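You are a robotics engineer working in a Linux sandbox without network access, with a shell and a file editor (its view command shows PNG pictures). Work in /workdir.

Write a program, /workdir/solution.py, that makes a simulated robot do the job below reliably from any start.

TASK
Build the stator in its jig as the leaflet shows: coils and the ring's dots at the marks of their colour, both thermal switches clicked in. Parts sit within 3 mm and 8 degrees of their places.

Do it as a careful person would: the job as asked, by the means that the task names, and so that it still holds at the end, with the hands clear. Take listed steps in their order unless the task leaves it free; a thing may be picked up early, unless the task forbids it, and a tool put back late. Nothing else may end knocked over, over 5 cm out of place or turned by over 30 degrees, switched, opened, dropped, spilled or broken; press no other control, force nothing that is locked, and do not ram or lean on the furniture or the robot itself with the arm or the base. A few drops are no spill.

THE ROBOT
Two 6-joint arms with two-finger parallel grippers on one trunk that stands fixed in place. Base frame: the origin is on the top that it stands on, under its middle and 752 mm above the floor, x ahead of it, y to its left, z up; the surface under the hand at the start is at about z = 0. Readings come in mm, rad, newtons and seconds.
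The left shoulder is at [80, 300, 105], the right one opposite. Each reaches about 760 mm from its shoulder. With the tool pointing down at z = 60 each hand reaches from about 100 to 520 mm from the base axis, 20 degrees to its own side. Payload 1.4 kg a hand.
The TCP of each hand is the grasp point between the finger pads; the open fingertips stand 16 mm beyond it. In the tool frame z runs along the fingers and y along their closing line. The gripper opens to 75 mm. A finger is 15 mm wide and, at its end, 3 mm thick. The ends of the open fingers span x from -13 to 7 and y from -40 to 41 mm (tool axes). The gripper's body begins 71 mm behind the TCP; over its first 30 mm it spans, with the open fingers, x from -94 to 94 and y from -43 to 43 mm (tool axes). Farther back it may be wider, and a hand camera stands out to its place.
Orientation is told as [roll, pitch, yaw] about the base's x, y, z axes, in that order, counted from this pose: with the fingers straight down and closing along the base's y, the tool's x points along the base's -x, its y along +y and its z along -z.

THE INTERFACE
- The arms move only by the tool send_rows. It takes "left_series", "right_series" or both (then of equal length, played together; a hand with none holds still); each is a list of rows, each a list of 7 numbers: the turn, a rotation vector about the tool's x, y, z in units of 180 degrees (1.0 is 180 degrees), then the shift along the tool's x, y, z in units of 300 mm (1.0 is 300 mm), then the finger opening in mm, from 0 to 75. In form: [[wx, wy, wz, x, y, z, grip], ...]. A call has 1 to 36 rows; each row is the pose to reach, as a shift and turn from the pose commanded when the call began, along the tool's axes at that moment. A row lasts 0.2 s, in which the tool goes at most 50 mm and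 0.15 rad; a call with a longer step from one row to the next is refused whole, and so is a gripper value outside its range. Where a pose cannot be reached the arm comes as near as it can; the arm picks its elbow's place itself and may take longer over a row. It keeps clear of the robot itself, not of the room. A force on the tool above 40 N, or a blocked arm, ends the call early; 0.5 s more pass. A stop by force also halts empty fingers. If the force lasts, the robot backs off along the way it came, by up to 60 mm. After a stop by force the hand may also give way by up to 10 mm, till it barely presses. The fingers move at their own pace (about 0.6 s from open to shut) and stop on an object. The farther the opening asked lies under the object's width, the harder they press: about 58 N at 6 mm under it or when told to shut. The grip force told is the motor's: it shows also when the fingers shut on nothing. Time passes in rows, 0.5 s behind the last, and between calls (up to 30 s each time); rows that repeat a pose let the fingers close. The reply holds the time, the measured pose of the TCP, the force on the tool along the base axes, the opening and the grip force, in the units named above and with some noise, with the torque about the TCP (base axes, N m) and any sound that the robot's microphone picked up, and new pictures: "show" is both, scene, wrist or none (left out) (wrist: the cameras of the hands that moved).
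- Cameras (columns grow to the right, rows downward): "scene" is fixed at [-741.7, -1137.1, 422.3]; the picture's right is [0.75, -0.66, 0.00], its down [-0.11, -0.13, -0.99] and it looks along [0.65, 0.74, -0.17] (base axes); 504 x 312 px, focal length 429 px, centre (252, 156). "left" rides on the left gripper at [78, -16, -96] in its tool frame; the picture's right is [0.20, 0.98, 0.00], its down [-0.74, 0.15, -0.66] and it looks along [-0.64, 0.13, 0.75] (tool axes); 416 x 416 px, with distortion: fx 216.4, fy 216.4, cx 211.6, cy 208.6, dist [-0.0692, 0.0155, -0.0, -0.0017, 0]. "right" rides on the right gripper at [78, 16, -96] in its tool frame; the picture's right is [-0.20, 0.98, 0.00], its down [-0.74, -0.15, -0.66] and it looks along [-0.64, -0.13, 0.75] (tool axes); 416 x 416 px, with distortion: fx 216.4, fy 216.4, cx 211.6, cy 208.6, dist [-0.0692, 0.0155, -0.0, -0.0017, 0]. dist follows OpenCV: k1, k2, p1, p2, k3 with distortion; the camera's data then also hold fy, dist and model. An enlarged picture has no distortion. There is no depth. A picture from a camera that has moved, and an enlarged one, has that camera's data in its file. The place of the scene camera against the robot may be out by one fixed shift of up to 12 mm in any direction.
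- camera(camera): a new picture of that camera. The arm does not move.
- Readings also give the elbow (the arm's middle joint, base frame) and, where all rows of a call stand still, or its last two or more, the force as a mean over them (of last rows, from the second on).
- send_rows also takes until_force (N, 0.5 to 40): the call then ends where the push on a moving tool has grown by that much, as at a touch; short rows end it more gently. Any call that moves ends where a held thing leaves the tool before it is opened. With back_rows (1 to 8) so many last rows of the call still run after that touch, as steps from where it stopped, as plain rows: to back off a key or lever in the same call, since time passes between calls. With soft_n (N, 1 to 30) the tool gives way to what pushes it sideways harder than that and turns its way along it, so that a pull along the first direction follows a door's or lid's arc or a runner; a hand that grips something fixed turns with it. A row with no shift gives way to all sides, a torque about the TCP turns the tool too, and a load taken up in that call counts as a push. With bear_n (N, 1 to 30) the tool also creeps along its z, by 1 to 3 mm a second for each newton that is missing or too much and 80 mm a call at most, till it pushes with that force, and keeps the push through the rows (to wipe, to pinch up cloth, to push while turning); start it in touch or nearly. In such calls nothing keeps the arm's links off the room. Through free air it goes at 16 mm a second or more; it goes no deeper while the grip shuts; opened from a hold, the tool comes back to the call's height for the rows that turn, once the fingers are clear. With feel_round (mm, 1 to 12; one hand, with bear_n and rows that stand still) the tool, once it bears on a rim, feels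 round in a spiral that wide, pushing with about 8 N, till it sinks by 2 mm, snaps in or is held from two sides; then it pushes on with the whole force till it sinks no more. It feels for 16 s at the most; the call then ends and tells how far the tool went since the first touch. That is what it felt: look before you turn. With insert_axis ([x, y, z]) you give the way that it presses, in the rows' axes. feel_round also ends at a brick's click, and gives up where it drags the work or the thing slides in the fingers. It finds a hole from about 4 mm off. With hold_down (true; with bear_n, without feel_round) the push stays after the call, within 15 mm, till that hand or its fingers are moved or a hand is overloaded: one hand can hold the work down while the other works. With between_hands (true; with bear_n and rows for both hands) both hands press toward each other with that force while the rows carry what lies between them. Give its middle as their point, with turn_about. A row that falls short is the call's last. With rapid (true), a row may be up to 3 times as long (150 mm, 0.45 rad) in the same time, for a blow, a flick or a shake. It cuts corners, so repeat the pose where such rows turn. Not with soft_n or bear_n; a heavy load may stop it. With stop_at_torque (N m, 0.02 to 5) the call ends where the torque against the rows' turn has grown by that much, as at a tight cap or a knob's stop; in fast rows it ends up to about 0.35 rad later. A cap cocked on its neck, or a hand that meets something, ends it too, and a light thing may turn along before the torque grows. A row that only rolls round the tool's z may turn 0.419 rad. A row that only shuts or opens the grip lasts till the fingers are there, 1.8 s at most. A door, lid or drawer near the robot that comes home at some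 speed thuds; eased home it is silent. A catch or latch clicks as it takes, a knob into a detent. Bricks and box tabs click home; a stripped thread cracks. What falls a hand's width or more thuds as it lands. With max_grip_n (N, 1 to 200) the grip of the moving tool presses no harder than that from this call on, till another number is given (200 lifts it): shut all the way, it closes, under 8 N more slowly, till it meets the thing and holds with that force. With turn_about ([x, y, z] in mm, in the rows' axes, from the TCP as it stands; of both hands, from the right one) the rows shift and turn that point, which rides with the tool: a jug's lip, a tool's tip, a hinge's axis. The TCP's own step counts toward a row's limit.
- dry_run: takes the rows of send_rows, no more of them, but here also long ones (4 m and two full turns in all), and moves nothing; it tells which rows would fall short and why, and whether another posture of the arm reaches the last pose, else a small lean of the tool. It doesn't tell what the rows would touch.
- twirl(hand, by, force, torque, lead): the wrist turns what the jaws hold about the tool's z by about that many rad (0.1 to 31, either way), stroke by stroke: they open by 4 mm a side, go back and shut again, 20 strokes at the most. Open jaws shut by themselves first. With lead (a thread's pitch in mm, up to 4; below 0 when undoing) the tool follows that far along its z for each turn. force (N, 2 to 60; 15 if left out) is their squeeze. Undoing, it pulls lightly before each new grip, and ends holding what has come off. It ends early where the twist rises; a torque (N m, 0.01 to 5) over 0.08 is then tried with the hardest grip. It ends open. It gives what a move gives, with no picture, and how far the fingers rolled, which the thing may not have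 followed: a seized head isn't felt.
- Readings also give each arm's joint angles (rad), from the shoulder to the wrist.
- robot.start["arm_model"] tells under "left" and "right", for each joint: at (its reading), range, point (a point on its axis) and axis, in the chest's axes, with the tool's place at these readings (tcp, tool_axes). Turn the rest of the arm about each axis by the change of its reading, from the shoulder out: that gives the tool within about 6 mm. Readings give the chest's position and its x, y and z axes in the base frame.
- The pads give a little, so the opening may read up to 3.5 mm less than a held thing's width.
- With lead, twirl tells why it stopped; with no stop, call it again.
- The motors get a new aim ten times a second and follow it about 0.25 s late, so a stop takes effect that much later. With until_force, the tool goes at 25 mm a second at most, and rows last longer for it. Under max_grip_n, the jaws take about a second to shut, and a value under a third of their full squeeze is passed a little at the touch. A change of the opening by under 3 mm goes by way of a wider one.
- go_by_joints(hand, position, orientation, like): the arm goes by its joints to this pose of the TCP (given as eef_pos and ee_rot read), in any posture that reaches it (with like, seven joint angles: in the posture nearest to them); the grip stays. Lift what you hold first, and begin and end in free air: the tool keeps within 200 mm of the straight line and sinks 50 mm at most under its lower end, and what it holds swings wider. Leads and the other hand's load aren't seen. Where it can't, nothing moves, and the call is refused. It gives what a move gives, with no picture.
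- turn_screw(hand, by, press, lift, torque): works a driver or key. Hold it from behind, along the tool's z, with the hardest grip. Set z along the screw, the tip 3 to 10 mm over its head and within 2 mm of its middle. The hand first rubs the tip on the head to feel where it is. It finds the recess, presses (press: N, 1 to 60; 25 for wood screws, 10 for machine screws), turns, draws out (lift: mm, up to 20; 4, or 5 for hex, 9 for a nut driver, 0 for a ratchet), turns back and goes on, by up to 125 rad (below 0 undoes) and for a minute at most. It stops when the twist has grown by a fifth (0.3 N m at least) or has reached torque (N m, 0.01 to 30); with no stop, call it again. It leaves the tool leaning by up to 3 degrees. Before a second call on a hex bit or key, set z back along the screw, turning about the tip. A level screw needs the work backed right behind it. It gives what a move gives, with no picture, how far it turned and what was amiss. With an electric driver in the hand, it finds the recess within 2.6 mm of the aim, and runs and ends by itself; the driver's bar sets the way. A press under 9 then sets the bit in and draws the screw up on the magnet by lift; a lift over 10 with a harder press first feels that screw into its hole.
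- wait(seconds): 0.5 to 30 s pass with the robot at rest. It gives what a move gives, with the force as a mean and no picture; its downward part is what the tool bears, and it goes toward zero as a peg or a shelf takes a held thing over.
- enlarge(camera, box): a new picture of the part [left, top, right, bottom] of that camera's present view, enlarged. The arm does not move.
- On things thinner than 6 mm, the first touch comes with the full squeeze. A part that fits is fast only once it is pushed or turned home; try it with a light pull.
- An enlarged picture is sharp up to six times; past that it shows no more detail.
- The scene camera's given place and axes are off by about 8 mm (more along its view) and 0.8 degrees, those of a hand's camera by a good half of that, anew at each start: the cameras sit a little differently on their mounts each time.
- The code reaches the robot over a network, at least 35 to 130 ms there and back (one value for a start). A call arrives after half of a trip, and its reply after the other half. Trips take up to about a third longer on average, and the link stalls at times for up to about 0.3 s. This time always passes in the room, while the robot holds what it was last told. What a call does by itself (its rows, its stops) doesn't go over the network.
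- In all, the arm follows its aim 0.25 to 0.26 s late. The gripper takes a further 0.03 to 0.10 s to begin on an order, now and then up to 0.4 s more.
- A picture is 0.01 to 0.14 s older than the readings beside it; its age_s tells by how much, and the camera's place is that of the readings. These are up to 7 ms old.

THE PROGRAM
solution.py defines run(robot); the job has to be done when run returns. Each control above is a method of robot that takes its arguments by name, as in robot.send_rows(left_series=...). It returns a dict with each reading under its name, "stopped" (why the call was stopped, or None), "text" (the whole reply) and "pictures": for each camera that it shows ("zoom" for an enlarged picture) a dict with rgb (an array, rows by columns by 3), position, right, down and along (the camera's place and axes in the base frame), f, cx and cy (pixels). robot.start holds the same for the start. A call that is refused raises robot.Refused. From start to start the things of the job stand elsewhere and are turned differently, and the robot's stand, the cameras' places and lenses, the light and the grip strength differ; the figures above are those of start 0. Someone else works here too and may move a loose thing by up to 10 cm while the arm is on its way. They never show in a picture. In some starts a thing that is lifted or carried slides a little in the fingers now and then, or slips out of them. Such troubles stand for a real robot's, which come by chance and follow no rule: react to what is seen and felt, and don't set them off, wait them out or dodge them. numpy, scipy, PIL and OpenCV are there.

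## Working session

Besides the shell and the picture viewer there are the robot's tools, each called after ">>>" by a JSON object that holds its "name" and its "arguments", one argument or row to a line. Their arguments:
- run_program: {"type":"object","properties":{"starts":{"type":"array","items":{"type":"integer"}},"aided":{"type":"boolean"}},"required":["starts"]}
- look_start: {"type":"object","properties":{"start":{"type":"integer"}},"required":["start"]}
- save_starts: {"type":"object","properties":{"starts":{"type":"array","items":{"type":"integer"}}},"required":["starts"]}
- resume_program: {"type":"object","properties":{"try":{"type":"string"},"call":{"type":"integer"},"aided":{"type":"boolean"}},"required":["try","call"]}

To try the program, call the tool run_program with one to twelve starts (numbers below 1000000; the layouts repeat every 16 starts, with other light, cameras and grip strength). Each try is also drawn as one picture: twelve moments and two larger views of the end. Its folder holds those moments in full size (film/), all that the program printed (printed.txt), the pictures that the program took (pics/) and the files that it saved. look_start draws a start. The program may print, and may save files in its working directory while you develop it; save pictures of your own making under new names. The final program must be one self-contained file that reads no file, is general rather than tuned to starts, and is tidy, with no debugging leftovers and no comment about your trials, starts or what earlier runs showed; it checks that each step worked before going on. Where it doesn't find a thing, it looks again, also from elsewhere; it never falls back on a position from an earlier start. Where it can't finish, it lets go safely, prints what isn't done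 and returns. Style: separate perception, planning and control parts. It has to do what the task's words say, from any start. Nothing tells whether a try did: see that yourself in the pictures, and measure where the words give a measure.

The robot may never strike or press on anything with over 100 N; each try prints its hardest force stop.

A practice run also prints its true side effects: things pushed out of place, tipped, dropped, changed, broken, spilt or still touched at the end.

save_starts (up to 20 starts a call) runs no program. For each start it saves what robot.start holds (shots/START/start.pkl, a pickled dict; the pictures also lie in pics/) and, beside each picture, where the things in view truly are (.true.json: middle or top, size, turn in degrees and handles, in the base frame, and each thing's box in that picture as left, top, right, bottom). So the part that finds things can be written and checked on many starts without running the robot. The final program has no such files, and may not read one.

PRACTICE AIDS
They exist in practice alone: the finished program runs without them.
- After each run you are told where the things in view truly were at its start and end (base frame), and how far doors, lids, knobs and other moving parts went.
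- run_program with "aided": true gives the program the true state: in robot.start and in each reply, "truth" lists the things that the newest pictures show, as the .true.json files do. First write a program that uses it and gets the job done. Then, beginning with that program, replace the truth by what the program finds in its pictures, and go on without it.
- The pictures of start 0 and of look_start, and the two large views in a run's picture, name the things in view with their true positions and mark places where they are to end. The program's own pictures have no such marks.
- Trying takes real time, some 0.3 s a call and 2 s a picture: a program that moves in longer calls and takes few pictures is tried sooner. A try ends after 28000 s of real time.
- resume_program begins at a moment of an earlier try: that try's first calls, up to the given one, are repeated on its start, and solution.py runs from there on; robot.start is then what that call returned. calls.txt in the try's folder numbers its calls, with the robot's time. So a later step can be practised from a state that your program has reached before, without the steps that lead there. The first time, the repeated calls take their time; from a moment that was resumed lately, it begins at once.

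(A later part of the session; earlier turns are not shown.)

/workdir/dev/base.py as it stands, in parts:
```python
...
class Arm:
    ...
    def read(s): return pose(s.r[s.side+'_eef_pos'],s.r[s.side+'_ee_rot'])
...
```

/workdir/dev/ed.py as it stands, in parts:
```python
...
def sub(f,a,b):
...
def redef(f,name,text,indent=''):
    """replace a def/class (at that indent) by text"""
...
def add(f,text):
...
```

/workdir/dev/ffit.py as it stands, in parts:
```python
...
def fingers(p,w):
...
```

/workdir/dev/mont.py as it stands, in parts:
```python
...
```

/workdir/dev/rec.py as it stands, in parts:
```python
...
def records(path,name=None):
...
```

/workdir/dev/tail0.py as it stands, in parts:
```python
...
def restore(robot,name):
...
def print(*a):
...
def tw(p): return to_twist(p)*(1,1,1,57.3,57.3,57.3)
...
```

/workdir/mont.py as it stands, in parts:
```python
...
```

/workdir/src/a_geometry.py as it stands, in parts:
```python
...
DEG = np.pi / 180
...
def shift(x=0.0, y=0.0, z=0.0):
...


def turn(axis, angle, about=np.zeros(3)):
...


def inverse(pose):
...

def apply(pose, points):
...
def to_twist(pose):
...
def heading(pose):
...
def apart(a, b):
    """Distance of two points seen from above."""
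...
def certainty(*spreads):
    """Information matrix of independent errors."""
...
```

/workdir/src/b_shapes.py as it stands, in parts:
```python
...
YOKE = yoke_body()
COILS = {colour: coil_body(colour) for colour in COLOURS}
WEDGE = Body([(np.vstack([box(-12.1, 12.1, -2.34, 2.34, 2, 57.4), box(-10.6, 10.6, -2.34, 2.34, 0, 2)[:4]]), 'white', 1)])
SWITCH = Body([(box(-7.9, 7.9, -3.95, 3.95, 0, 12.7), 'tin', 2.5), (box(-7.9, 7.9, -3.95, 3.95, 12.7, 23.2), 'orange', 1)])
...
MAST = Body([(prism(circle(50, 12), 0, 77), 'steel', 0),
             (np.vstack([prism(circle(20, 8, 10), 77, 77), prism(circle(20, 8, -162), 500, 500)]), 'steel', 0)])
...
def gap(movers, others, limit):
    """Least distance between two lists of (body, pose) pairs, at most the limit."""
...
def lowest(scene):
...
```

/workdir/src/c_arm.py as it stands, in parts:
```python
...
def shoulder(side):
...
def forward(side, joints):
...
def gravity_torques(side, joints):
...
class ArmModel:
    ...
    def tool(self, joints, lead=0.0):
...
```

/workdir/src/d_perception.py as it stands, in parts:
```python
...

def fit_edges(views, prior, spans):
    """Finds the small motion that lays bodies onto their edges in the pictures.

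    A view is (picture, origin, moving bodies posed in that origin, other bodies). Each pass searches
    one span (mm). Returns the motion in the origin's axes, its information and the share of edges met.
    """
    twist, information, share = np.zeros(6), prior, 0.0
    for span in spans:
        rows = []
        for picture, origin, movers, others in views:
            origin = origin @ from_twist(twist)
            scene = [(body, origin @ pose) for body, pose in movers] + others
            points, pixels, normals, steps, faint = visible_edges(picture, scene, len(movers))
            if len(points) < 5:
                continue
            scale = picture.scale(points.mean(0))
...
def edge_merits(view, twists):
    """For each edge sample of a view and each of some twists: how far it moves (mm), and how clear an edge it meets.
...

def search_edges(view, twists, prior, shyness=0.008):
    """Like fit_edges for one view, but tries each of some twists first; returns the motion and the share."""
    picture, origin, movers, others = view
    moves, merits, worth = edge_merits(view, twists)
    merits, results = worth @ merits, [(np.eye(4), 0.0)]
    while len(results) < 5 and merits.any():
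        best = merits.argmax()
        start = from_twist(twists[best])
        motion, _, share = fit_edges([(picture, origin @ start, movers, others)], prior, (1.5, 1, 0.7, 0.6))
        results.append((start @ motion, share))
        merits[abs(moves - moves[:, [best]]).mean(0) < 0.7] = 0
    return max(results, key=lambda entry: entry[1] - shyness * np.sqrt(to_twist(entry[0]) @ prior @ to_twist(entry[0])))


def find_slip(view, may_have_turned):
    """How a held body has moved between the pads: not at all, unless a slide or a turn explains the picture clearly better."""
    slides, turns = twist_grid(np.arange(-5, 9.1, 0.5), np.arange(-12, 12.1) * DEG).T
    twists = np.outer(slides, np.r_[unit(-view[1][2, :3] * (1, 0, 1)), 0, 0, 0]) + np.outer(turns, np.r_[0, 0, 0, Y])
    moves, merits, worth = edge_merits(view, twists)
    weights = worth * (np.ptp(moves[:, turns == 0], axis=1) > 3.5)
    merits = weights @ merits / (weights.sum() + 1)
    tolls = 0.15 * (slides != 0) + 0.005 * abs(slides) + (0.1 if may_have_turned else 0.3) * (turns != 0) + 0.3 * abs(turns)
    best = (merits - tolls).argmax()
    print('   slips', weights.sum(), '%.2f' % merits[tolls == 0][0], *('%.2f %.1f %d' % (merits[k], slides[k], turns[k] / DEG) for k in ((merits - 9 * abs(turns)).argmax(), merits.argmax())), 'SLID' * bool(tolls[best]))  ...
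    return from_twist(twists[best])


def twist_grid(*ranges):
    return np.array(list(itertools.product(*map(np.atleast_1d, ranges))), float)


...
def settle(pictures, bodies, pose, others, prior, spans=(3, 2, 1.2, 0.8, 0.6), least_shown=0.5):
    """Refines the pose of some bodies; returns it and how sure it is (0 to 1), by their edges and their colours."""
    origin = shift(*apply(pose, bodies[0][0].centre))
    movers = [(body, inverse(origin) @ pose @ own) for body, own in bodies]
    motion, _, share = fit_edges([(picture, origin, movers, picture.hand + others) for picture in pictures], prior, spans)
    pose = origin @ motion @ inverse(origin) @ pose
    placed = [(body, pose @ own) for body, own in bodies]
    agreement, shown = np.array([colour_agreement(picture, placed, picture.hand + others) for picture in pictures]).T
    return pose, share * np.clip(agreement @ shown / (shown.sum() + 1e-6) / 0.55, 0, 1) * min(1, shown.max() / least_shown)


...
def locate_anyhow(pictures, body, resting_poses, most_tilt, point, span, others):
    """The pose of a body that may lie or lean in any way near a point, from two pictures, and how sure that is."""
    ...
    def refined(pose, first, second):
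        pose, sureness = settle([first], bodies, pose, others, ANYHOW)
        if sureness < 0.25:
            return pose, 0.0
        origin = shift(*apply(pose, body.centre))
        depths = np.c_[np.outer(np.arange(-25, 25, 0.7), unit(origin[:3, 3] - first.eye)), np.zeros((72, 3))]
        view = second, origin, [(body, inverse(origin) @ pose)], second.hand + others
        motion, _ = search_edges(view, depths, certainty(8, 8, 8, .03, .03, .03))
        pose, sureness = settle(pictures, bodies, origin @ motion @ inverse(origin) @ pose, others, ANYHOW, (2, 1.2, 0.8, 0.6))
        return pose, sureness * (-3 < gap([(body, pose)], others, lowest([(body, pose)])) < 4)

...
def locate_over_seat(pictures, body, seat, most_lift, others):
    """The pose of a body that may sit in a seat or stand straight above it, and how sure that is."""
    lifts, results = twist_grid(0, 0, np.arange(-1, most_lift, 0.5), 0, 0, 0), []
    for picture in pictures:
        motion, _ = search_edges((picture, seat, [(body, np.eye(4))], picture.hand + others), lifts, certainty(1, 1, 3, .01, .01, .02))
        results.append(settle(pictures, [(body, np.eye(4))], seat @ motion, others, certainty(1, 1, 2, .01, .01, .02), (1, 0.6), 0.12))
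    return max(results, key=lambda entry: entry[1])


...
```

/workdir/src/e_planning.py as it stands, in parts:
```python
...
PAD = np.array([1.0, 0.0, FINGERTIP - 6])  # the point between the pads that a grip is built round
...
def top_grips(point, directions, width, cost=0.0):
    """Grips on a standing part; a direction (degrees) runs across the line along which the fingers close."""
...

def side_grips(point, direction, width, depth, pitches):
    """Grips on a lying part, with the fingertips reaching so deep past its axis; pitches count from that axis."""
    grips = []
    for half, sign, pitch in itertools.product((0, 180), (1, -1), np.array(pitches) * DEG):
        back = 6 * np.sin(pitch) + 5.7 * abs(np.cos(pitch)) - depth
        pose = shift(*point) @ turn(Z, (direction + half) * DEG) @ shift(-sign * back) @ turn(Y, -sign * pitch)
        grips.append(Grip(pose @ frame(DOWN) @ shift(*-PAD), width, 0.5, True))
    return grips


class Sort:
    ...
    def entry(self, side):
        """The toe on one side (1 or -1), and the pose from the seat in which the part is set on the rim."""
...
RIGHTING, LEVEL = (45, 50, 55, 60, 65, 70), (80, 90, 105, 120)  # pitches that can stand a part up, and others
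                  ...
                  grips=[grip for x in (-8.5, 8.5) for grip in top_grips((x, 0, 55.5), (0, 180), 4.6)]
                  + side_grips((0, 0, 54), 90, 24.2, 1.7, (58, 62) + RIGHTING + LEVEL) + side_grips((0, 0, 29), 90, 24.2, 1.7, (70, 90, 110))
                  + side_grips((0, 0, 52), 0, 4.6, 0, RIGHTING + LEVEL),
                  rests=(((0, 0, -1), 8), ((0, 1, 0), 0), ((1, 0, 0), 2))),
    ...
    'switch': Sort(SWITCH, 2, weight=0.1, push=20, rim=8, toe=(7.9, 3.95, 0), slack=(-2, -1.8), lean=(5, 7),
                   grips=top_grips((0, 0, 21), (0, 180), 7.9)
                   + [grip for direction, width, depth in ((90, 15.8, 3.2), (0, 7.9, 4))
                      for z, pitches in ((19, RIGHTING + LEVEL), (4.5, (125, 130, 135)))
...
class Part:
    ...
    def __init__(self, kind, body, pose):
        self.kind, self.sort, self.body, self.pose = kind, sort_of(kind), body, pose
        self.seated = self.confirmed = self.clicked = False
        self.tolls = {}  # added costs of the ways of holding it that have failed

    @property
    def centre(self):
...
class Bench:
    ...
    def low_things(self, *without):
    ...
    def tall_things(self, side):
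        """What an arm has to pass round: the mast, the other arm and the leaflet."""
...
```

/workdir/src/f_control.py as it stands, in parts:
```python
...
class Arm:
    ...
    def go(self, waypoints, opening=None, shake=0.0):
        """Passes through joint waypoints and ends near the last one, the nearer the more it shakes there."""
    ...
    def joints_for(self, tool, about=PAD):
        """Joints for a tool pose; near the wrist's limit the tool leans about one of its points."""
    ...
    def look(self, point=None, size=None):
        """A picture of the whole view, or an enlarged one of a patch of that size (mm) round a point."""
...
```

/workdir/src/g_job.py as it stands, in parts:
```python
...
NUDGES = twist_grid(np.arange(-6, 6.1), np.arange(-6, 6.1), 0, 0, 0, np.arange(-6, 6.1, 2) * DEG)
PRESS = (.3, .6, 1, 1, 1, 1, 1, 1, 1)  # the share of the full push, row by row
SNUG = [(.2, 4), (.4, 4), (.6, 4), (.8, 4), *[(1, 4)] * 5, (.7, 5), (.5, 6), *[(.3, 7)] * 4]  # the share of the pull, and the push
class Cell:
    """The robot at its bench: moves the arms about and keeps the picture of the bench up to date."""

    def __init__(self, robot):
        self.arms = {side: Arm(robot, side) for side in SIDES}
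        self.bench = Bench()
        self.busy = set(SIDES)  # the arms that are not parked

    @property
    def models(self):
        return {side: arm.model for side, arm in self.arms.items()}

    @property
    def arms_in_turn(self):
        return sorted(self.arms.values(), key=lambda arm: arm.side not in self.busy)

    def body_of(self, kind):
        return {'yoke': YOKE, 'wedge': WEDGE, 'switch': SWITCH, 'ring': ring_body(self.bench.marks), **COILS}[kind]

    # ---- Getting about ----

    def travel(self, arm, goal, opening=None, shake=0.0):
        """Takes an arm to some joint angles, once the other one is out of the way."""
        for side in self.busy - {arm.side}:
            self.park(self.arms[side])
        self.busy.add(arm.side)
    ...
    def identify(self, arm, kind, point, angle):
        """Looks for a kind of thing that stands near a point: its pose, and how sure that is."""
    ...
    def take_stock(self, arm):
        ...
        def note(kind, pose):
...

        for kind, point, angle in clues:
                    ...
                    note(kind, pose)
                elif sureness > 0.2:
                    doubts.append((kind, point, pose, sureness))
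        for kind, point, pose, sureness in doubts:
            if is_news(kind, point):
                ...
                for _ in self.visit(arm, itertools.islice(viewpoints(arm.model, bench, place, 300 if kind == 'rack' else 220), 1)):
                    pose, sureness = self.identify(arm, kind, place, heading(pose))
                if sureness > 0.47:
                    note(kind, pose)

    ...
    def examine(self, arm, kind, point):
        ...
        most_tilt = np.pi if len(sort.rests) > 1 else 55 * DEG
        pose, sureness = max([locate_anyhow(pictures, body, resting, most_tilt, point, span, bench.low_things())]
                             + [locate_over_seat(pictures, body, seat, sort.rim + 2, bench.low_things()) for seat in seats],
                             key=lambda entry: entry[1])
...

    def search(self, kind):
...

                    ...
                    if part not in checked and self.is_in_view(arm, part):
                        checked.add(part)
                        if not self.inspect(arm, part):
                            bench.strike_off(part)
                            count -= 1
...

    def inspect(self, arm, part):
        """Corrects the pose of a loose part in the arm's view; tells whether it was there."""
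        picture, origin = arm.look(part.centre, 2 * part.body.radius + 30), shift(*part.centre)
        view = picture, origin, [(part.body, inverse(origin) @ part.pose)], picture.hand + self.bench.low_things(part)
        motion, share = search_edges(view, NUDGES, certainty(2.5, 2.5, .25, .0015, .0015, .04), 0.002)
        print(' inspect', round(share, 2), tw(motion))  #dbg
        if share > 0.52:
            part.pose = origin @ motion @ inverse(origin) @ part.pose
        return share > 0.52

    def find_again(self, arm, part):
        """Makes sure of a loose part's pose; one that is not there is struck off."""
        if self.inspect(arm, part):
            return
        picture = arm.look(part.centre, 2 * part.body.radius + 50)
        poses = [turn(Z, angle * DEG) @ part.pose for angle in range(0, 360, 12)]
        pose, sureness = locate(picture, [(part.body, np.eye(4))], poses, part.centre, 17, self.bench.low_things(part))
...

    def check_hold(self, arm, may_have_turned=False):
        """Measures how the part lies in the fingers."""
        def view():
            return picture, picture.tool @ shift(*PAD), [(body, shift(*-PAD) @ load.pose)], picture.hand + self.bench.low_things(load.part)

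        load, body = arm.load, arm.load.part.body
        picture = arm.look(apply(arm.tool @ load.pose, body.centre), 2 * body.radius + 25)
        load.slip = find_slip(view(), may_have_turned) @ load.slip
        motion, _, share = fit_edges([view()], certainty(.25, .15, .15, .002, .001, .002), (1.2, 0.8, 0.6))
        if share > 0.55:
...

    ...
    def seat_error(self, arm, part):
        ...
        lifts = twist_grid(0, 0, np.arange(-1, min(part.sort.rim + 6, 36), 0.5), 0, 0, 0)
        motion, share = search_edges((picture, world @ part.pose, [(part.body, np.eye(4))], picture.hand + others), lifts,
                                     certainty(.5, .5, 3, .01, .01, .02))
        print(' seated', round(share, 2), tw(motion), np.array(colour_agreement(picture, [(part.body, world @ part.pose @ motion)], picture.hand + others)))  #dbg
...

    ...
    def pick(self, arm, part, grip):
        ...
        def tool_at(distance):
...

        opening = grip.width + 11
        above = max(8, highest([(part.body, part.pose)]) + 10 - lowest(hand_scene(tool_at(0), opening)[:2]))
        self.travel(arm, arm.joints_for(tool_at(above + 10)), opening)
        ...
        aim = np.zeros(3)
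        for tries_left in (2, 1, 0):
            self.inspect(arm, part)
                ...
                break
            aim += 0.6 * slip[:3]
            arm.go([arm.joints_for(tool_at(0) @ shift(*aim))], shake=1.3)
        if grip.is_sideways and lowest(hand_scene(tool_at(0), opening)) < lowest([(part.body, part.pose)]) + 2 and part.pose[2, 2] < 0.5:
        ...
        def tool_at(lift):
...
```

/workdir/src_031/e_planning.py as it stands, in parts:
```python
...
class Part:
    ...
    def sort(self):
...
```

```bash
cd /workdir && cat > dev/do.py <<'E'
exec(open('/workdir/dev/ed.py').read())
sub('d_perception.py','def fit_edges(views, prior, spans):','def fit_edges(views, prior, spans, twist=np.zeros(6)):')
sub('d_perception.py','''    A view is (picture, origin, moving bodies posed in that origin, other bodies). Each pass searches
    one span (mm). Returns the motion in the origin's axes, its information and the share of edges met.
    """
    twist, information, share = np.zeros(6), prior, 0.0
''','''    A view is (picture, origin, moving bodies posed in that origin, other bodies). From a first twist on, each
    pass searches one span (mm). Returns the motion in the origin's axes, its information and the share of edges met.
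    """
    information, share = prior, 0.0
''')
redef('d_perception.py','search_edges','''
def search_edges(view, twists, prior, shyness=0.008):
    """Like fit_edges for one view, but tries each of some twists first."""
    moves, merits, worth = edge_merits(view, twists)
    merits, results = worth @ merits, [(np.eye(4), prior, 0.0)]
    while len(results) < 5 and merits.any():
        best = merits.argmax()
        results.append(fit_edges([view], prior, (1.5, 1, 0.7, 0.6), twists[best]))
        merits[abs(moves - moves[:, [best]]).mean(0) < 0.7] = 0
    return max(results, key=lambda entry: entry[2] - shyness * np.sqrt(to_twist(entry[0]) @ prior @ to_twist(entry[0])))
''')
redef('d_perception.py','find_slip','''
def find_slip(view, may_have_turned):
    """How a held body has moved between the pads: hardly at all, unless a slide or a turn explains the picture clearly better."""
    twists = twist_grid(np.arange(-6, 6.1, 0.5), 0, np.arange(-6, 8.1, 0.5), 0, np.arange(-12, 12.1) * DEG, 0)
    slides, rises, turns = np.hypot(twists[:, 0], twists[:, 2]), twists[:, :3] @ view[1][2, :3], abs(twists[:, 4])
    moves, merits, worth = edge_merits(view, twists)
    weights = worth * (np.ptp(moves[:, turns == 0], axis=1) > 5)
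    merits = weights @ merits / (weights.sum() + 1)
    tolls = 0.15 * (slides > 0) + 0.01 * slides + 0.02 * np.maximum(rises, 0) + (0.1 if may_have_turned else 0.3) * (turns > 0) + 0.3 * turns
    best = (merits - tolls).argmax()
    print('   slips', weights.sum(), '%.2f %.2f' % (merits[tolls == 0][0], merits[best]), twists[best][[0, 2, 4]] * (1, 1, 57.3), 'SLID' * bool(tolls[best]))  #dbg
    along, about = 2 if tolls[best] else 0.2, 0.04 if turns[best] else 0.001
    motion, _, share = fit_edges([view], certainty(along, .15, along, .002, about, .002), (1.2, 0.8, 0.6, 0.6), twists[best])
    print('   fit', round(share, 2), tw(motion))  #dbg
    return motion if share > 0.5 else np.eye(4)
''')
sub('d_perception.py','motion, _ = search_edges(view, depths, certainty(8, 8, 8, .03, .03, .03))','motion = search_edges(view, depths, certainty(8, 8, 8, .03, .03, .03))[0]')
sub('d_perception.py',"motion, _ = search_edges((picture, seat, [(body, np.eye(4))], picture.hand + others), lifts, certainty(1, 1, 3, .01, .01, .02))","motion = search_edges((picture, seat, [(body, np.eye(4))], picture.hand + others), lifts, certainty(1, 1, 3, .01, .01, .02))[0]")
sub('g_job.py','''        motion, share = search_edges((picture, world @ part.pose, [(part.body, np.eye(4))], picture.hand + others), lifts,
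                                     certainty''','''        motion, _, share = search_edges((picture, world @ part.pose, [(part.body, np.eye(4))], picture.hand + others), lifts,
                                        certainty''')
redef('g_job.py','check_hold','''
    def check_hold(self, arm, may_have_turned=False):
        """Measures how the part lies in the fingers."""
        load, body = arm.load, arm.load.part.body
        picture = arm.look(apply(arm.tool @ load.pose, body.centre), 2 * body.radius + 25)
        view = picture, picture.tool @ shift(*PAD), [(body, shift(*-PAD) @ load.pose)], picture.hand + self.bench.low_things(load.part)
        load.slip = find_slip(view, may_have_turned) @ load.slip
        print(' hold', tw(load.slip), 'width', arm.width)  #dbg
''','    ')
E
python3 dev/do.py && cat > dev/t12.py <<'E'
exec(open('/workdir/dev/sl.py').read())
nm={id(YOKE):'yoke',id(WEDGE):'wedge',id(SWITCH):'switch',**{id(COILS[c]):'coil' for c in COILS}}
S=[]
for run in sys.argv[1:]:
  seq=[]
  for name,n,a,k,r in records('/workdir/runs/'+run):
    if name=='search_edges' and len(a[1])==len(NUDGES):
        if seq and n-seq[-1][0]>3: seq=[]
        seq.append((n,a[0],r))
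    elif name=='fit_edges' and abs(a[1][0,0]-16)<1e-6 and len(seq)>=3:
        view=a[0][0];m,_,s=fit_edges([view],certainty(2,.15,2,.002,.004,.002),(1.2,.8,.6,.6))
        if n-seq[-1][0]<=3 and s>0.6 and not (run=='041_start9' and 160<n<420): S.append((run,seq,shift(*PAD)@m@view[2][0][1]))
        seq=[]
def judge(seq,held,pose):
    e=to_twist(shift(*-PAD)@inverse(seq[-1][1][0].tool)@pose@inverse(held)@shift(*PAD));return e[[0,2,4,5]]*(1,1,57.3,57.3)
def filt(seq,P0,drift):
    _,v,_=seq[0];pose=v[1]@v[2][0][1];info=None;sh=[]
    for n,v,_ in seq:
        body=v[2][0][0];o=shift(*apply(pose,body.centre));view=v[0],o,[(body,inverse(o)@pose)],v[3]
        m,I,s=search_edges(view,NUDGES,P0,0.002) if info is None else fit_edges([view],info,(2.5,1.2,.8,.6))
        if s>0.52: pose=o@m@inverse(o)@pose;info=np.linalg.inv(np.linalg.inv(I)+np.linalg.inv(drift))
        sh.append(s)
    return pose,min(sh)
sets={'old':None,'A':((.9,.9,.35,.0015,.0015,.014),(.1,.1,.1,.0007,.0007,.0007)),'B':((.9,.9,.35,.0015,.0015,.014),(.25,.25,.15,.0007,.0007,.001)),'C':((1.2,1.2,.2,.001,.001,.014),(.25,.25,.05,.0003,.0003,.001)),'D':((.9,.9,.5,.0015,.0015,.01),(.05,.05,.05,.0003,.0003,.0003))}
for k,c in sets.items():
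    E={}
    for run,seq,held in S:
        _,v,r=seq[-1]
        pose,s=(v[1]@r[0]@v[2][0][1],min(q[2][1] for q in seq)) if c is None else filt(seq,certainty(*c[0]),certainty(*c[1]))
        E.setdefault(nm.get(id(v[2][0][0]),'ring')+('14' if run.endswith('14') and v[2][0][0] is WEDGE else ''),[]).append(np.r_[judge(seq,held,pose),s])
    print(k)
    for kind,e in sorted(E.items()): e=np.array(e);print('  %-8s'%kind,len(e),'mean',e[:,:4].mean(0),'sd',e[:,:4].std(0),'share %.2f %.2f'%(e[:,4].mean(),e[:,4].min()))
E
python3 dev/t12.py 041_start9 041_start6 041_start11 041_start12 041_start14
```

```text
old
  coil     28 mean [0.03 0.27 0.06 0.06] sd [0.49 0.45 0.34 0.33] share 0.72 0.34
  ring     2 mean [-0.17 -0.01  0.01  0.38] sd [0.04 0.27 0.01 0.03] share 0.74 0.70
  switch   2 mean [-0.8   1.19  0.01 -0.03] sd [0.45 0.83 0.07 0.  ] share 0.77 0.75
  wedge    19 mean [-0.05  0.27 -0.08 -0.04] sd [0.36 0.74 0.15 0.36] share 0.86 0.75
  wedge14  4 mean [-0.77  0.6  -0.02  1.13] sd [1.7  1.9  0.07 2.07] share 0.86 0.80
  yoke     6 mean [ 0.04 -0.11  0.05 -0.  ] sd [0.03 0.08 0.04 0.12] share 0.75 0.69
A
  coil     28 mean [ 0.05  0.2   0.1  -0.02] sd [0.66 0.58 0.23 0.23] share 0.71 0.22
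  ring     2 mean [-0.21  0.04  0.02  0.36] sd [0.03 0.24 0.02 0.12] share 0.73 0.69
  switch   2 mean [-0.66  0.99  0.02  0.05] sd [0.38 0.74 0.08 0.03] share 0.77 0.74
  wedge    19 mean [-0.21  0.4  -0.09 -0.02] sd [0.5  0.87 0.15 0.17] share 0.85 0.72
  wedge14  4 mean [-0.06  0.03 -0.03 -1.08] sd [1.   1.46 0.08 1.84] share 0.82 0.80
  yoke     6 mean [-0.03 -0.12  0.04  0.05] sd [0.1  0.12 0.03 0.17] share 0.70 0.58
B
  coil     28 mean [ 0.    0.25  0.09 -0.01] sd [0.44 0.45 0.25 0.21] share 0.72 0.31
  ring     2 mean [-0.17 -0.01  0.01  0.37] sd [0.05 0.27 0.03 0.1 ] share 0.73 0.69
  switch   2 mean [-0.75  1.11  0.01  0.05] sd [0.4  0.77 0.07 0.03] share 0.77 0.75
  wedge    19 mean [-0.21  0.48 -0.09 -0.03] sd [0.38 0.87 0.15 0.15] share 0.86 0.77
  wedge14  4 mean [-0.15  0.14 -0.04 -1.11] sd [1.   1.46 0.07 1.84] share 0.82 0.80
  yoke     6 mean [ 0.02 -0.11  0.05  0.03] sd [0.05 0.08 0.03 0.15] share 0.75 0.69
C
  coil     28 mean [-0.01  0.27  0.1  -0.03] sd [0.44 0.5  0.26 0.22] share 0.71 0.30
  ring     2 mean [-0.18  0.04  0.02  0.36] sd [0.01 0.17 0.07 0.11] share 0.73 0.70
  switch   2 mean [-0.87  1.33 -0.    0.06] sd [0.59 1.08 0.06 0.01] share 0.76 0.73
  wedge    19 mean [-0.12  0.27 -0.08  0.  ] sd [0.38 0.79 0.15 0.16] share 0.85 0.71
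  wedge14  4 mean [-0.05 -0.   -0.01 -1.08] sd [0.99 1.44 0.08 1.85] share 0.82 0.79
  yoke     6 mean [ 0.03 -0.14  0.04  0.04] sd [0.07 0.08 0.04 0.15] share 0.75 0.69
D
  coil     28 mean [ 0.1   0.34  0.09 -0.03] sd [0.82 0.62 0.25 0.23] share 0.60 0.14
  ring     2 mean [-0.15  0.18 -0.01  0.29] sd [0.09 0.07 0.08 0.22] share 0.64 0.52
  switch   2 mean [-0.39  1.07  0.01  0.06] sd [0.17 0.89 0.06 0.03] share 0.69 0.55
  wedge    19 mean [-0.21  0.29 -0.08 -0.03] sd [0.65 1.07 0.15 0.24] share 0.78 0.09
  wedge14  4 mean [-0.03  0.04 -0.03 -1.1 ] sd [1.07 1.53 0.09 1.8 ] share 0.82 0.80
  yoke     6 mean [ 0.28 -0.13  0.03  0.1 ] sd [0.57 0.13 0.03 0.24] share 0.55 0.25
```

```bash
cd /workdir && cat > dev/t13.py <<'E'
exec(open('/workdir/dev/sl.py').read())
for run,rng,P0 in (('041_start14',(347,362),0),('041_start14',(417,430),0),('041_start14',(449,463),0),('041_start14',(554,569),0),('041_start12',(355,369),1)):
    seq=[(n,a[0]) for name,n,a,k,r in records('/workdir/runs/'+run,'search_edges') if rng[0]<n<rng[1] and len(a[1])==len(NUDGES)]
    P0=certainty(.9,.9,.9,.01,.01,.014) if P0 else certainty(.9,.9,.35,.0015,.0015,.014);drift=certainty(.3,.3,.2,.001,.001,.002)
    v=seq[0][1];first=pose=v[1]@v[2][0][1];info=None;print(run,rng);o0=v[1]
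    for n,v in seq:
        body=v[2][0][0];o=shift(*apply(pose,body.centre));view=v[0],o,[(body,inverse(o)@pose)],v[3]
        m,I,s=search_edges(view,NUDGES,P0,0.002) if info is None else fit_edges([view],info,(2.5,1.2,.8,.6))
        if s>0.52: pose=o@m@inverse(o)@pose;info=np.linalg.inv(np.linalg.inv(I)+np.linalg.inv(drift))
        print('  ',n,'%.2f'%s,tw(inverse(o0)@pose@inverse(first)@o0),'tool',v[0].tool[:3,3])
E
python3 dev/t13.py
```

```text
041_start14 (347, 362)
   349 0.95 [ 1.19 -0.8  -0.12 -0.07 -0.08 -0.08] tool [ 629.85 -286.74  103.12]
   351 0.94 [ 1.33 -0.39 -0.14 -0.05 -0.1  -0.08] tool [ 629.63 -286.4    89.04]
   353 0.82 [ 1.65 -0.09 -0.6  -0.02 -0.12  0.01] tool [ 630.13 -285.83   61.96]
   355 0.92 [ 1.73  0.04 -0.4  -0.04 -0.11  0.18] tool [ 634.01 -284.76   65.15]
041_start14 (417, 430)
   419 0.89 [-1.01  1.79  0.32 -0.01  0.01 -0.29] tool [ 654.04 -291.01  104.8 ]
   421 0.95 [-1.24  1.48  0.24 -0.05  0.   -0.58] tool [ 653.65 -289.96   86.68]
   423 0.82 [-1.23  1.38  0.42  0.05 -0.09 -0.66] tool [ 653.14 -290.49   62.67]
041_start14 (449, 463)
   451 0.78 [-0.67  1.52 -0.08  0.09 -0.06 -0.29] tool [ 680.53 -316.55   93.57]
   453 0.98 [-1.43  1.1  -0.14  0.06  0.07 -1.27] tool [ 679.85 -316.17   80.16]
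   455 0.55 [-0.84  0.51  0.38  0.09  0.07 -0.9 ] tool [ 679.24 -316.44   55.71]
   457 0.95 [-0.24  1.56 -0.19  0.05  0.16 -0.93] tool [ 683.49 -313.99   72.29]
   459 0.60 [-0.57  1.13 -0.5  -0.01  0.24 -0.93] tool [ 681.74 -311.87   60.97]
041_start14 (554, 569)
   557 0.69 [-0.4   0.22  0.14 -0.11  0.11 -1.01] tool [ 703.2  -339.79   96.92]
   559 0.68 [-2.32  0.29  1.83 -0.21  0.25 -1.79] tool [ 703.67 -342.84   82.07]
   561 0.48 [-2.32  0.29  1.83 -0.21  0.25 -1.79] tool [ 694.59 -331.25   57.96]
   563 0.55 [-3.02 -0.42  1.7  -0.24  0.28 -2.52] tool [ 683.36 -316.72   61.54]
   565 0.67 [-3.77  0.33  4.14 -0.28  0.32 -3.24] tool [ 676.33 -310.87   66.36]
041_start12 (355, 369)
   357 0.95 [-0.6   0.34 -1.72  0.01  0.17 -0.  ] tool [331.71 -66.16 113.27]
   359 0.93 [-0.32  0.43 -1.91  0.02  0.19 -0.02] tool [330.2  -67.83 102.16]
   361 0.61 [ 0.24 -0.31 -1.88 -0.02  0.15  0.06] tool [331.47 -67.35  78.78]
   363 0.69 [-0.91  0.56 -1.96 -0.04  0.11 -0.01] tool [328.75 -72.41  78.59]
   365 0.77 [-0.03 -0.41 -2.31 -0.02  0.11  0.09] tool [318.46 -84.69  84.34]
```

```bash
cd /workdir && cat > dev/t14.py <<'E'
exec(open('/workdir/dev/sl.py').read())
A=[]
for f in glob.glob('/workdir/runs/04[01]_*/arrivals.pkl'):
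    for side,g,j,sh,load in pickle.load(open(f,'rb')):
        t=gravity_torques(side,g);A.append(np.r_[apart(forward(side,g)[:3,3],shoulder(side)),sh,abs(t[1:4]),(j-g)/DEG,(forward(side,j)-forward(side,g))[:3,3]])
A=np.array(A)
for lo,hi in ((0,250),(250,350),(350,450),(450,520),(520,580),(580,700)):
    a=A[(A[:,0]>lo)&(A[:,0]<=hi)];print(lo,hi,len(a),'torque',a[:,2:5].mean(0),'mean',a[:,5:11].mean(0),'sd',a[:,5:11].std(0),'xyz sd',a[:,11:].std(0))
print(A[A[:,0]>560][:,[0,1,5,6,7,8,9,10,13]])
E
python3 dev/t14.py; grep -E "== wedge|at grip" runs/040_start14/out.txt | tail -16 | cut -c1-100; grep -n "TEXT" runs/041_start14/out.txt | head -5 | cut -c1-250
```

```text
0 250 26 torque [3.25 5.27 0.16] mean [-0.04 -0.01 -0.11  0.    0.01 -0.  ] sd [0.15 0.13 0.16 0.15 0.09 0.21] xyz sd [0.68 0.65 0.68]
250 350 97 torque [7.2  5.4  0.12] mean [-0.02  0.01 -0.04 -0.   -0.    0.  ] sd [0.09 0.14 0.17 0.16 0.12 0.12] xyz sd [0.58 0.58 0.81]
350 450 117 torque [9.54 5.42 0.11] mean [ 0.    0.04 -0.01  0.03 -0.02  0.01] sd [0.09 0.19 0.24 0.2  0.15 0.13] xyz sd [0.76 0.74 1.18]
450 520 21 torque [11.54  5.43  0.24] mean [ 0.02 -0.06  0.15 -0.04 -0.01 -0.01] sd [0.06 0.3  0.6  0.37 0.1  0.09] xyz sd [0.5  0.74 2.28]
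520 580 7 torque [12.45  5.73  0.44] mean [-0.03 -0.01  0.16 -0.14  0.04  0.09] sd [0.09 0.3  0.45 0.32 0.2  0.14] xyz sd [0.21 0.81 2.44]
580 700 4 torque [13.38  5.91  0.59] mean [-0.05 -0.17  0.01  0.06 -0.06  0.02] sd [0.14 0.16 0.62 0.35 0.08 0.11] xyz sd [0.31 1.43 2.13]
[[582.89   2.     0.02  -0.35   0.25  -0.05   0.03  -0.03   1.98]
 [591.89   2.     0.09  -0.13   0.55  -0.32  -0.03   0.18  -1.53]
 [617.27   2.    -0.27   0.08  -1.05   0.64  -0.08  -0.12   4.4 ]
 [570.73   2.     0.01  -0.46   0.32  -0.14  -0.03   0.02   2.78]
 [591.94   2.    -0.04  -0.27   0.27  -0.03  -0.18   0.04   0.82]]
 at grip [ 0.08  0.06  0.75  0.25 -0.02 -0.34]
== wedge right 4.93 True 0 [ 586.   -222.05   32.55] [-0.5  -0.   -0.86] 4.6 320
 at grip [-1.89 -0.41 -0.9   0.16 -0.51 -0.45]
== wedge right 5.01 True 0 [ 611.99 -246.96   32.62] [-0.5  -0.   -0.86] 4.6 347
 at grip [-0.55 -0.4  -2.11  3.22  0.1   5.22]
== wedge right 7.46 True 0 [ 637.98 -271.87   32.7 ] [-0.64 -0.   -0.76] 4.6 374
 at grip [ 0.05 -2.7  -1.36  3.76  0.33  4.75]
 at grip [-1.53 -0.27  2.91  4.06  0.18  4.83]
 at grip [-1.78 -7.13  1.71  1.71 -0.29  7.72]
== wedge right 13.86 True 20 [ 663.97 -296.78   32.77] [-0.71  0.   -0.71] 24.2 417
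 at grip [ 0.04  0.84  0.09  0.32 -0.01  1.03]
== wedge right 15.01 True 20 [ 689.95 -321.7    32.84] [-0.77  0.   -0.64] 24.2 459
 at grip [ 0.93 -1.42 -1.39  0.92  0.07  0.64]
== wedge right 16.97 True 20 [ 715.94 -346.61   32.91] [-0.85  0.   -0.53] 24.2 485
 at grip [-4.01  2.69 -1.55  0.88  1.14 -0.34]
 at grip [ 0.02 -0.04  0.09  3.61  2.57 -0.38]
```

```bash
cd /workdir && cat > dev/do.py <<'E'
exec(open('/workdir/dev/ed.py').read())
redef('g_job.py','inspect','''
    def inspect(self, arm, part):
        """Corrects the pose of a loose part by one more view from nearby; tells whether it was there."""
        picture, origin = arm.look(part.centre, 2 * part.body.radius + 30), shift(*part.centre)
        view = picture, origin, [(part.body, inverse(origin) @ part.pose)], picture.hand + self.bench.low_things(part)
        if part.information is None:
            prior = certainty(.9, .9, .35, .0015, .0015, .014) if part.rests_level else certainty(.9, .9, .9, .01, .01, .014)
            motion, information, share = search_edges(view, NUDGES, prior, 0.001)
        else:
            motion, information, share = fit_edges([view], part.information, (2.5, 1.2, 0.8, 0.6))
        print(' inspect', round(share, 2), tw(motion))  #dbg
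        if share > 0.5:
            part.pose = origin @ motion @ inverse(origin) @ part.pose
            part.information = np.linalg.inv(np.linalg.inv(information) + np.linalg.inv(FROM_VIEW_TO_VIEW))
        return share > 0.5
''','    ')
sub('g_job.py',"PRESS = (","FROM_VIEW_TO_VIEW = certainty(.3, .3, .2, .001, .001, .002)  # how well the camera's steps are known\nPRESS = (")
sub('g_job.py','''                        checked.add(part)
                        if not''','''                        checked.add(part)
                        part.information = None
                        if not''')
sub('e_planning.py','''        self.tolls = {}  # added costs of the ways of holding it that have failed
''','''        self.tolls = {}  # added costs of the ways of holding it that have failed
        self.information = None  # how well the views of the present approach fix its pose
''')
sub('e_planning.py','''    @property
    def twins(self):
        """Its pose, and for the yoke also the like pose that brings another of its sides to the toe."""
        return [self.pose] + [self.pose @ turn(Z, 60 * DEG)] * (self.kind == 'yoke')
''','''    @property
    def rests_level(self):
        return max(self.pose[2, :3] @ rest[2, :3] for rest, _ in self.sort.rests) > np.cos(2 * DEG)

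    @property
    def twins(self):
        """Its pose, never below the bench; for the yoke also the like pose that brings another of its sides to the toe."""
        pose = shift(z=max(0, -lowest([(self.body, self.pose)]))) @ self.pose
        return [pose] + [pose @ turn(Z, 60 * DEG)] * (self.kind == 'yoke')
''')
sub('g_job.py','''        opening = grip.width + 11
''','''        opening, part.information = grip.width + 11, None
''')
sub('g_job.py','for tries_left in (2, 1, 0):','for tries_left in (3, 2, 1, 0):')
sub('g_job.py','''            aim += 0.6 * slip[:3]
            arm.go([arm.joints_for(tool_at(0) @ shift(*aim))], shake=1.3)''','''            aim += 0.3 * slip[:3]
            arm.go([arm.joints_for(tool_at(0) @ shift(*aim))])''')
sub('g_job.py','''                    pose, sureness = self.identify(arm, kind, place, heading(pose))
                if sureness > 0.47:
                    note(kind, pose)''','''                    pose, sureness = self.identify(arm, kind, place, heading(pose))
                    if sureness > 0.47:
                        note(kind, pose)''')
sub('g_job.py','''                elif sureness > 0.2:
                    doubts.append((kind, point, pose, sureness))
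        for kind, point, pose, sureness in doubts:''','''                elif sureness > 0.2:
                    doubts.append((kind, point, pose))
        for kind, point, pose in doubts:''')
sub('e_planning.py','''def side_grips(point, direction, width, depth, pitches):''','''def side_grips(point, direction, width, depth, pitches, cost=0.5):''')
sub('e_planning.py','width, 0.5, True))','width, cost, True))')
sub('e_planning.py','''                  + side_grips((0, 0, 54), 90, 24.2, 1.7, (58, 62) + RIGHTING + LEVEL) + side_grips((0, 0, 29), 90, 24.2, 1.7, (70, 90, 110))
''','''                  + side_grips((0, 0, 50), 90, 24.2, 6, (58, 62) + RIGHTING)
                  + side_grips((0, 0, 54), 90, 24.2, 1.7, RIGHTING + LEVEL, 2) + side_grips((0, 0, 29), 90, 24.2, 1.7, (70, 90, 110), 2)
''')
sub('e_planning.py','''grips=top_grips((0, 0, 21), (0, 180), 7.9)
''','''grips=top_grips((0, 0, 21), (0, 180), 7.9) + top_grips((0, 0, 21), (90, 270), 15.8, 3)
''')
sub('d_perception.py','''    return pose, share * np.clip(''','''    if bodies[0][0] is WEDGE:  # in the shade it looks like the bench, but its edges are crisp
        share, agreement = share ** 2, agreement + 0.4
    return pose, share * np.clip(''')
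sub('d_perception.py','''        return pose, sureness * (-3 < gap([(body, pose)], others, lowest([(body, pose)])) < 4)''','''        is_borne = -2.2 < gap([(body, pose)], others, lowest([(body, pose)]) + 1) < 4
        return pose, sureness * (is_borne and apart(apply(pose, body.centre), point) < 1.5 * span)''')
sub('g_job.py','''        pose, sureness = max([locate_anyhow(pictures, body, resting, most_tilt, point, span, bench.low_things())]
                             + [locate_over_seat(pictures, body, seat, sort.rim + 2, bench.low_things()) for seat in seats],''','''        others = bench.low_things() + bench.tall_things(arm.side)
        pose, sureness = max([locate_anyhow(pictures, body, resting, most_tilt, point, span, others)]
                             + [locate_over_seat(pictures, body, seat, sort.rim + 2, others) for seat in seats],''')
E
python3 dev/do.py; cat > dev/t15.py <<'E'
exec(open('/workdir/dev/sl.py').read())
nm={id(YOKE):'yoke',id(WEDGE):'wedge',id(SWITCH):'switch',**{id(COILS[c]):'coil' for c in COILS}}
for run,calls in eval(sys.argv[1]).items():
  b=restore(None,sorted(glob.glob('/workdir/runs/'+run+'/state*.pkl'))[0]).bench
  for name,n,a,k,r in records('/workdir/runs/'+run,'locate_anyhow'):
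    if calls is None or n in calls:
        a=list(a);t=time.time()
        if len(a)==6: a.insert(5,max(40,a[1].radius))
        if not any(o[0] is MAST for o in a[-1]): a[-1]=a[-1]+b.tall_things('right')[::2]
        p,s=locate_anyhow(*a);print(run,n,nm.get(id(a[1]),'ring'),'%.2f -> %.2f'%(r[1],s),p is not None and (apply(p,a[1].centre).round(1),p[2,:3],round(gap([(a[1],p)],a[-1],9),1)),'%.0fs'%(time.time()-t),flush=True)
E
python3 dev/t15.py "{'041_start11':[117,159,242,272,421,483,525,563,574]}" > /tmp/o1 & python3 dev/t15.py "{'041_start12':[261,355,375,379,383,395,407,446]}"; wait; cat /tmp/o1;  timeout 300 python3 dev/plan.py "[14]"
```

```text
041_start12 261 coil 0.76 -> 0.76 (array([321.7, 230.7,  14.9]), array([-0.91, -0.4 ,  0.  ]), 9) 2s
041_start12 355 wedge 0.47 -> 0.79 (array([344.9, -43.8,  56.1]), array([0.94, 0.02, 0.34]), np.float64(-0.4)) 6s
041_start12 375 wedge 0.00 -> 0.00 False 6s
041_start12 379 wedge 0.06 -> 0.00 False 6s
041_start12 383 wedge 0.52 -> 0.00 False 5s
041_start12 395 wedge 0.24 -> 0.00 False 5s
041_start12 407 wedge 0.42 -> 0.00 False 5s
041_start12 446 wedge 0.36 -> 0.01 (array([-67. ,  96. ,  10.5]), array([ 0.31,  0.94, -0.11]), 9) 4s
041_start11 117 yoke 0.69 -> 0.69 (array([381.8, 192.3,  13.8]), array([-0., -0.,  1.]), 9) 16s
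041_start11 159 coil 0.73 -> 0.73 (array([278.4,  97.3,  40.9]), array([-0., -0.,  1.]), np.float64(1.4)) 4s
041_start11 242 coil 0.58 -> 0.58 (array([375.3, 249.3,  11.9]), array([0.51, 0.86, 0.01]), 9) 12s
041_start11 272 coil 0.64 -> 0.64 (array([375.3, 249.1,  12.7]), array([0.48, 0.88, 0.  ]), 9) 11s
041_start11 421 wedge 0.17 -> 0.86 (array([ 458.2, -287.7,   15.3]), array([-1.  , -0.  , -0.07]), np.float64(0.1)) 1s
041_start11 483 wedge 0.14 -> 0.85 (array([ 458.1, -287.7,   15.2]), array([-1.  , -0.  , -0.07]), np.float64(0.0)) 2s
041_start11 525 wedge 0.30 -> 0.00 False 3s
041_start11 563 wedge 0.16 -> 0.86 (array([ 458.1, -287.5,   15.4]), array([-1.  , -0.  , -0.07]), np.float64(0.1)) 1s
041_start11 574 wedge 0.68 -> 0.00 False 4s
14 yoke r0.5[0,0] | red r1.3[0,0] r2.9[20,20] | yellow r1.2[10,10] | blue r1.1[0,0] r1.8[10,10] | wedge r4.9[30,30](4s) r5.0[30,30](4s) r14.0[45,45 L20](15s) r15.1[50,50 L20](14s) r16.4[55,55 L20](14s) r17.2[58,58 L20](13s) | ring r0.8[0,0] | switch r1.0[0,0] r1.6[0,0]
```

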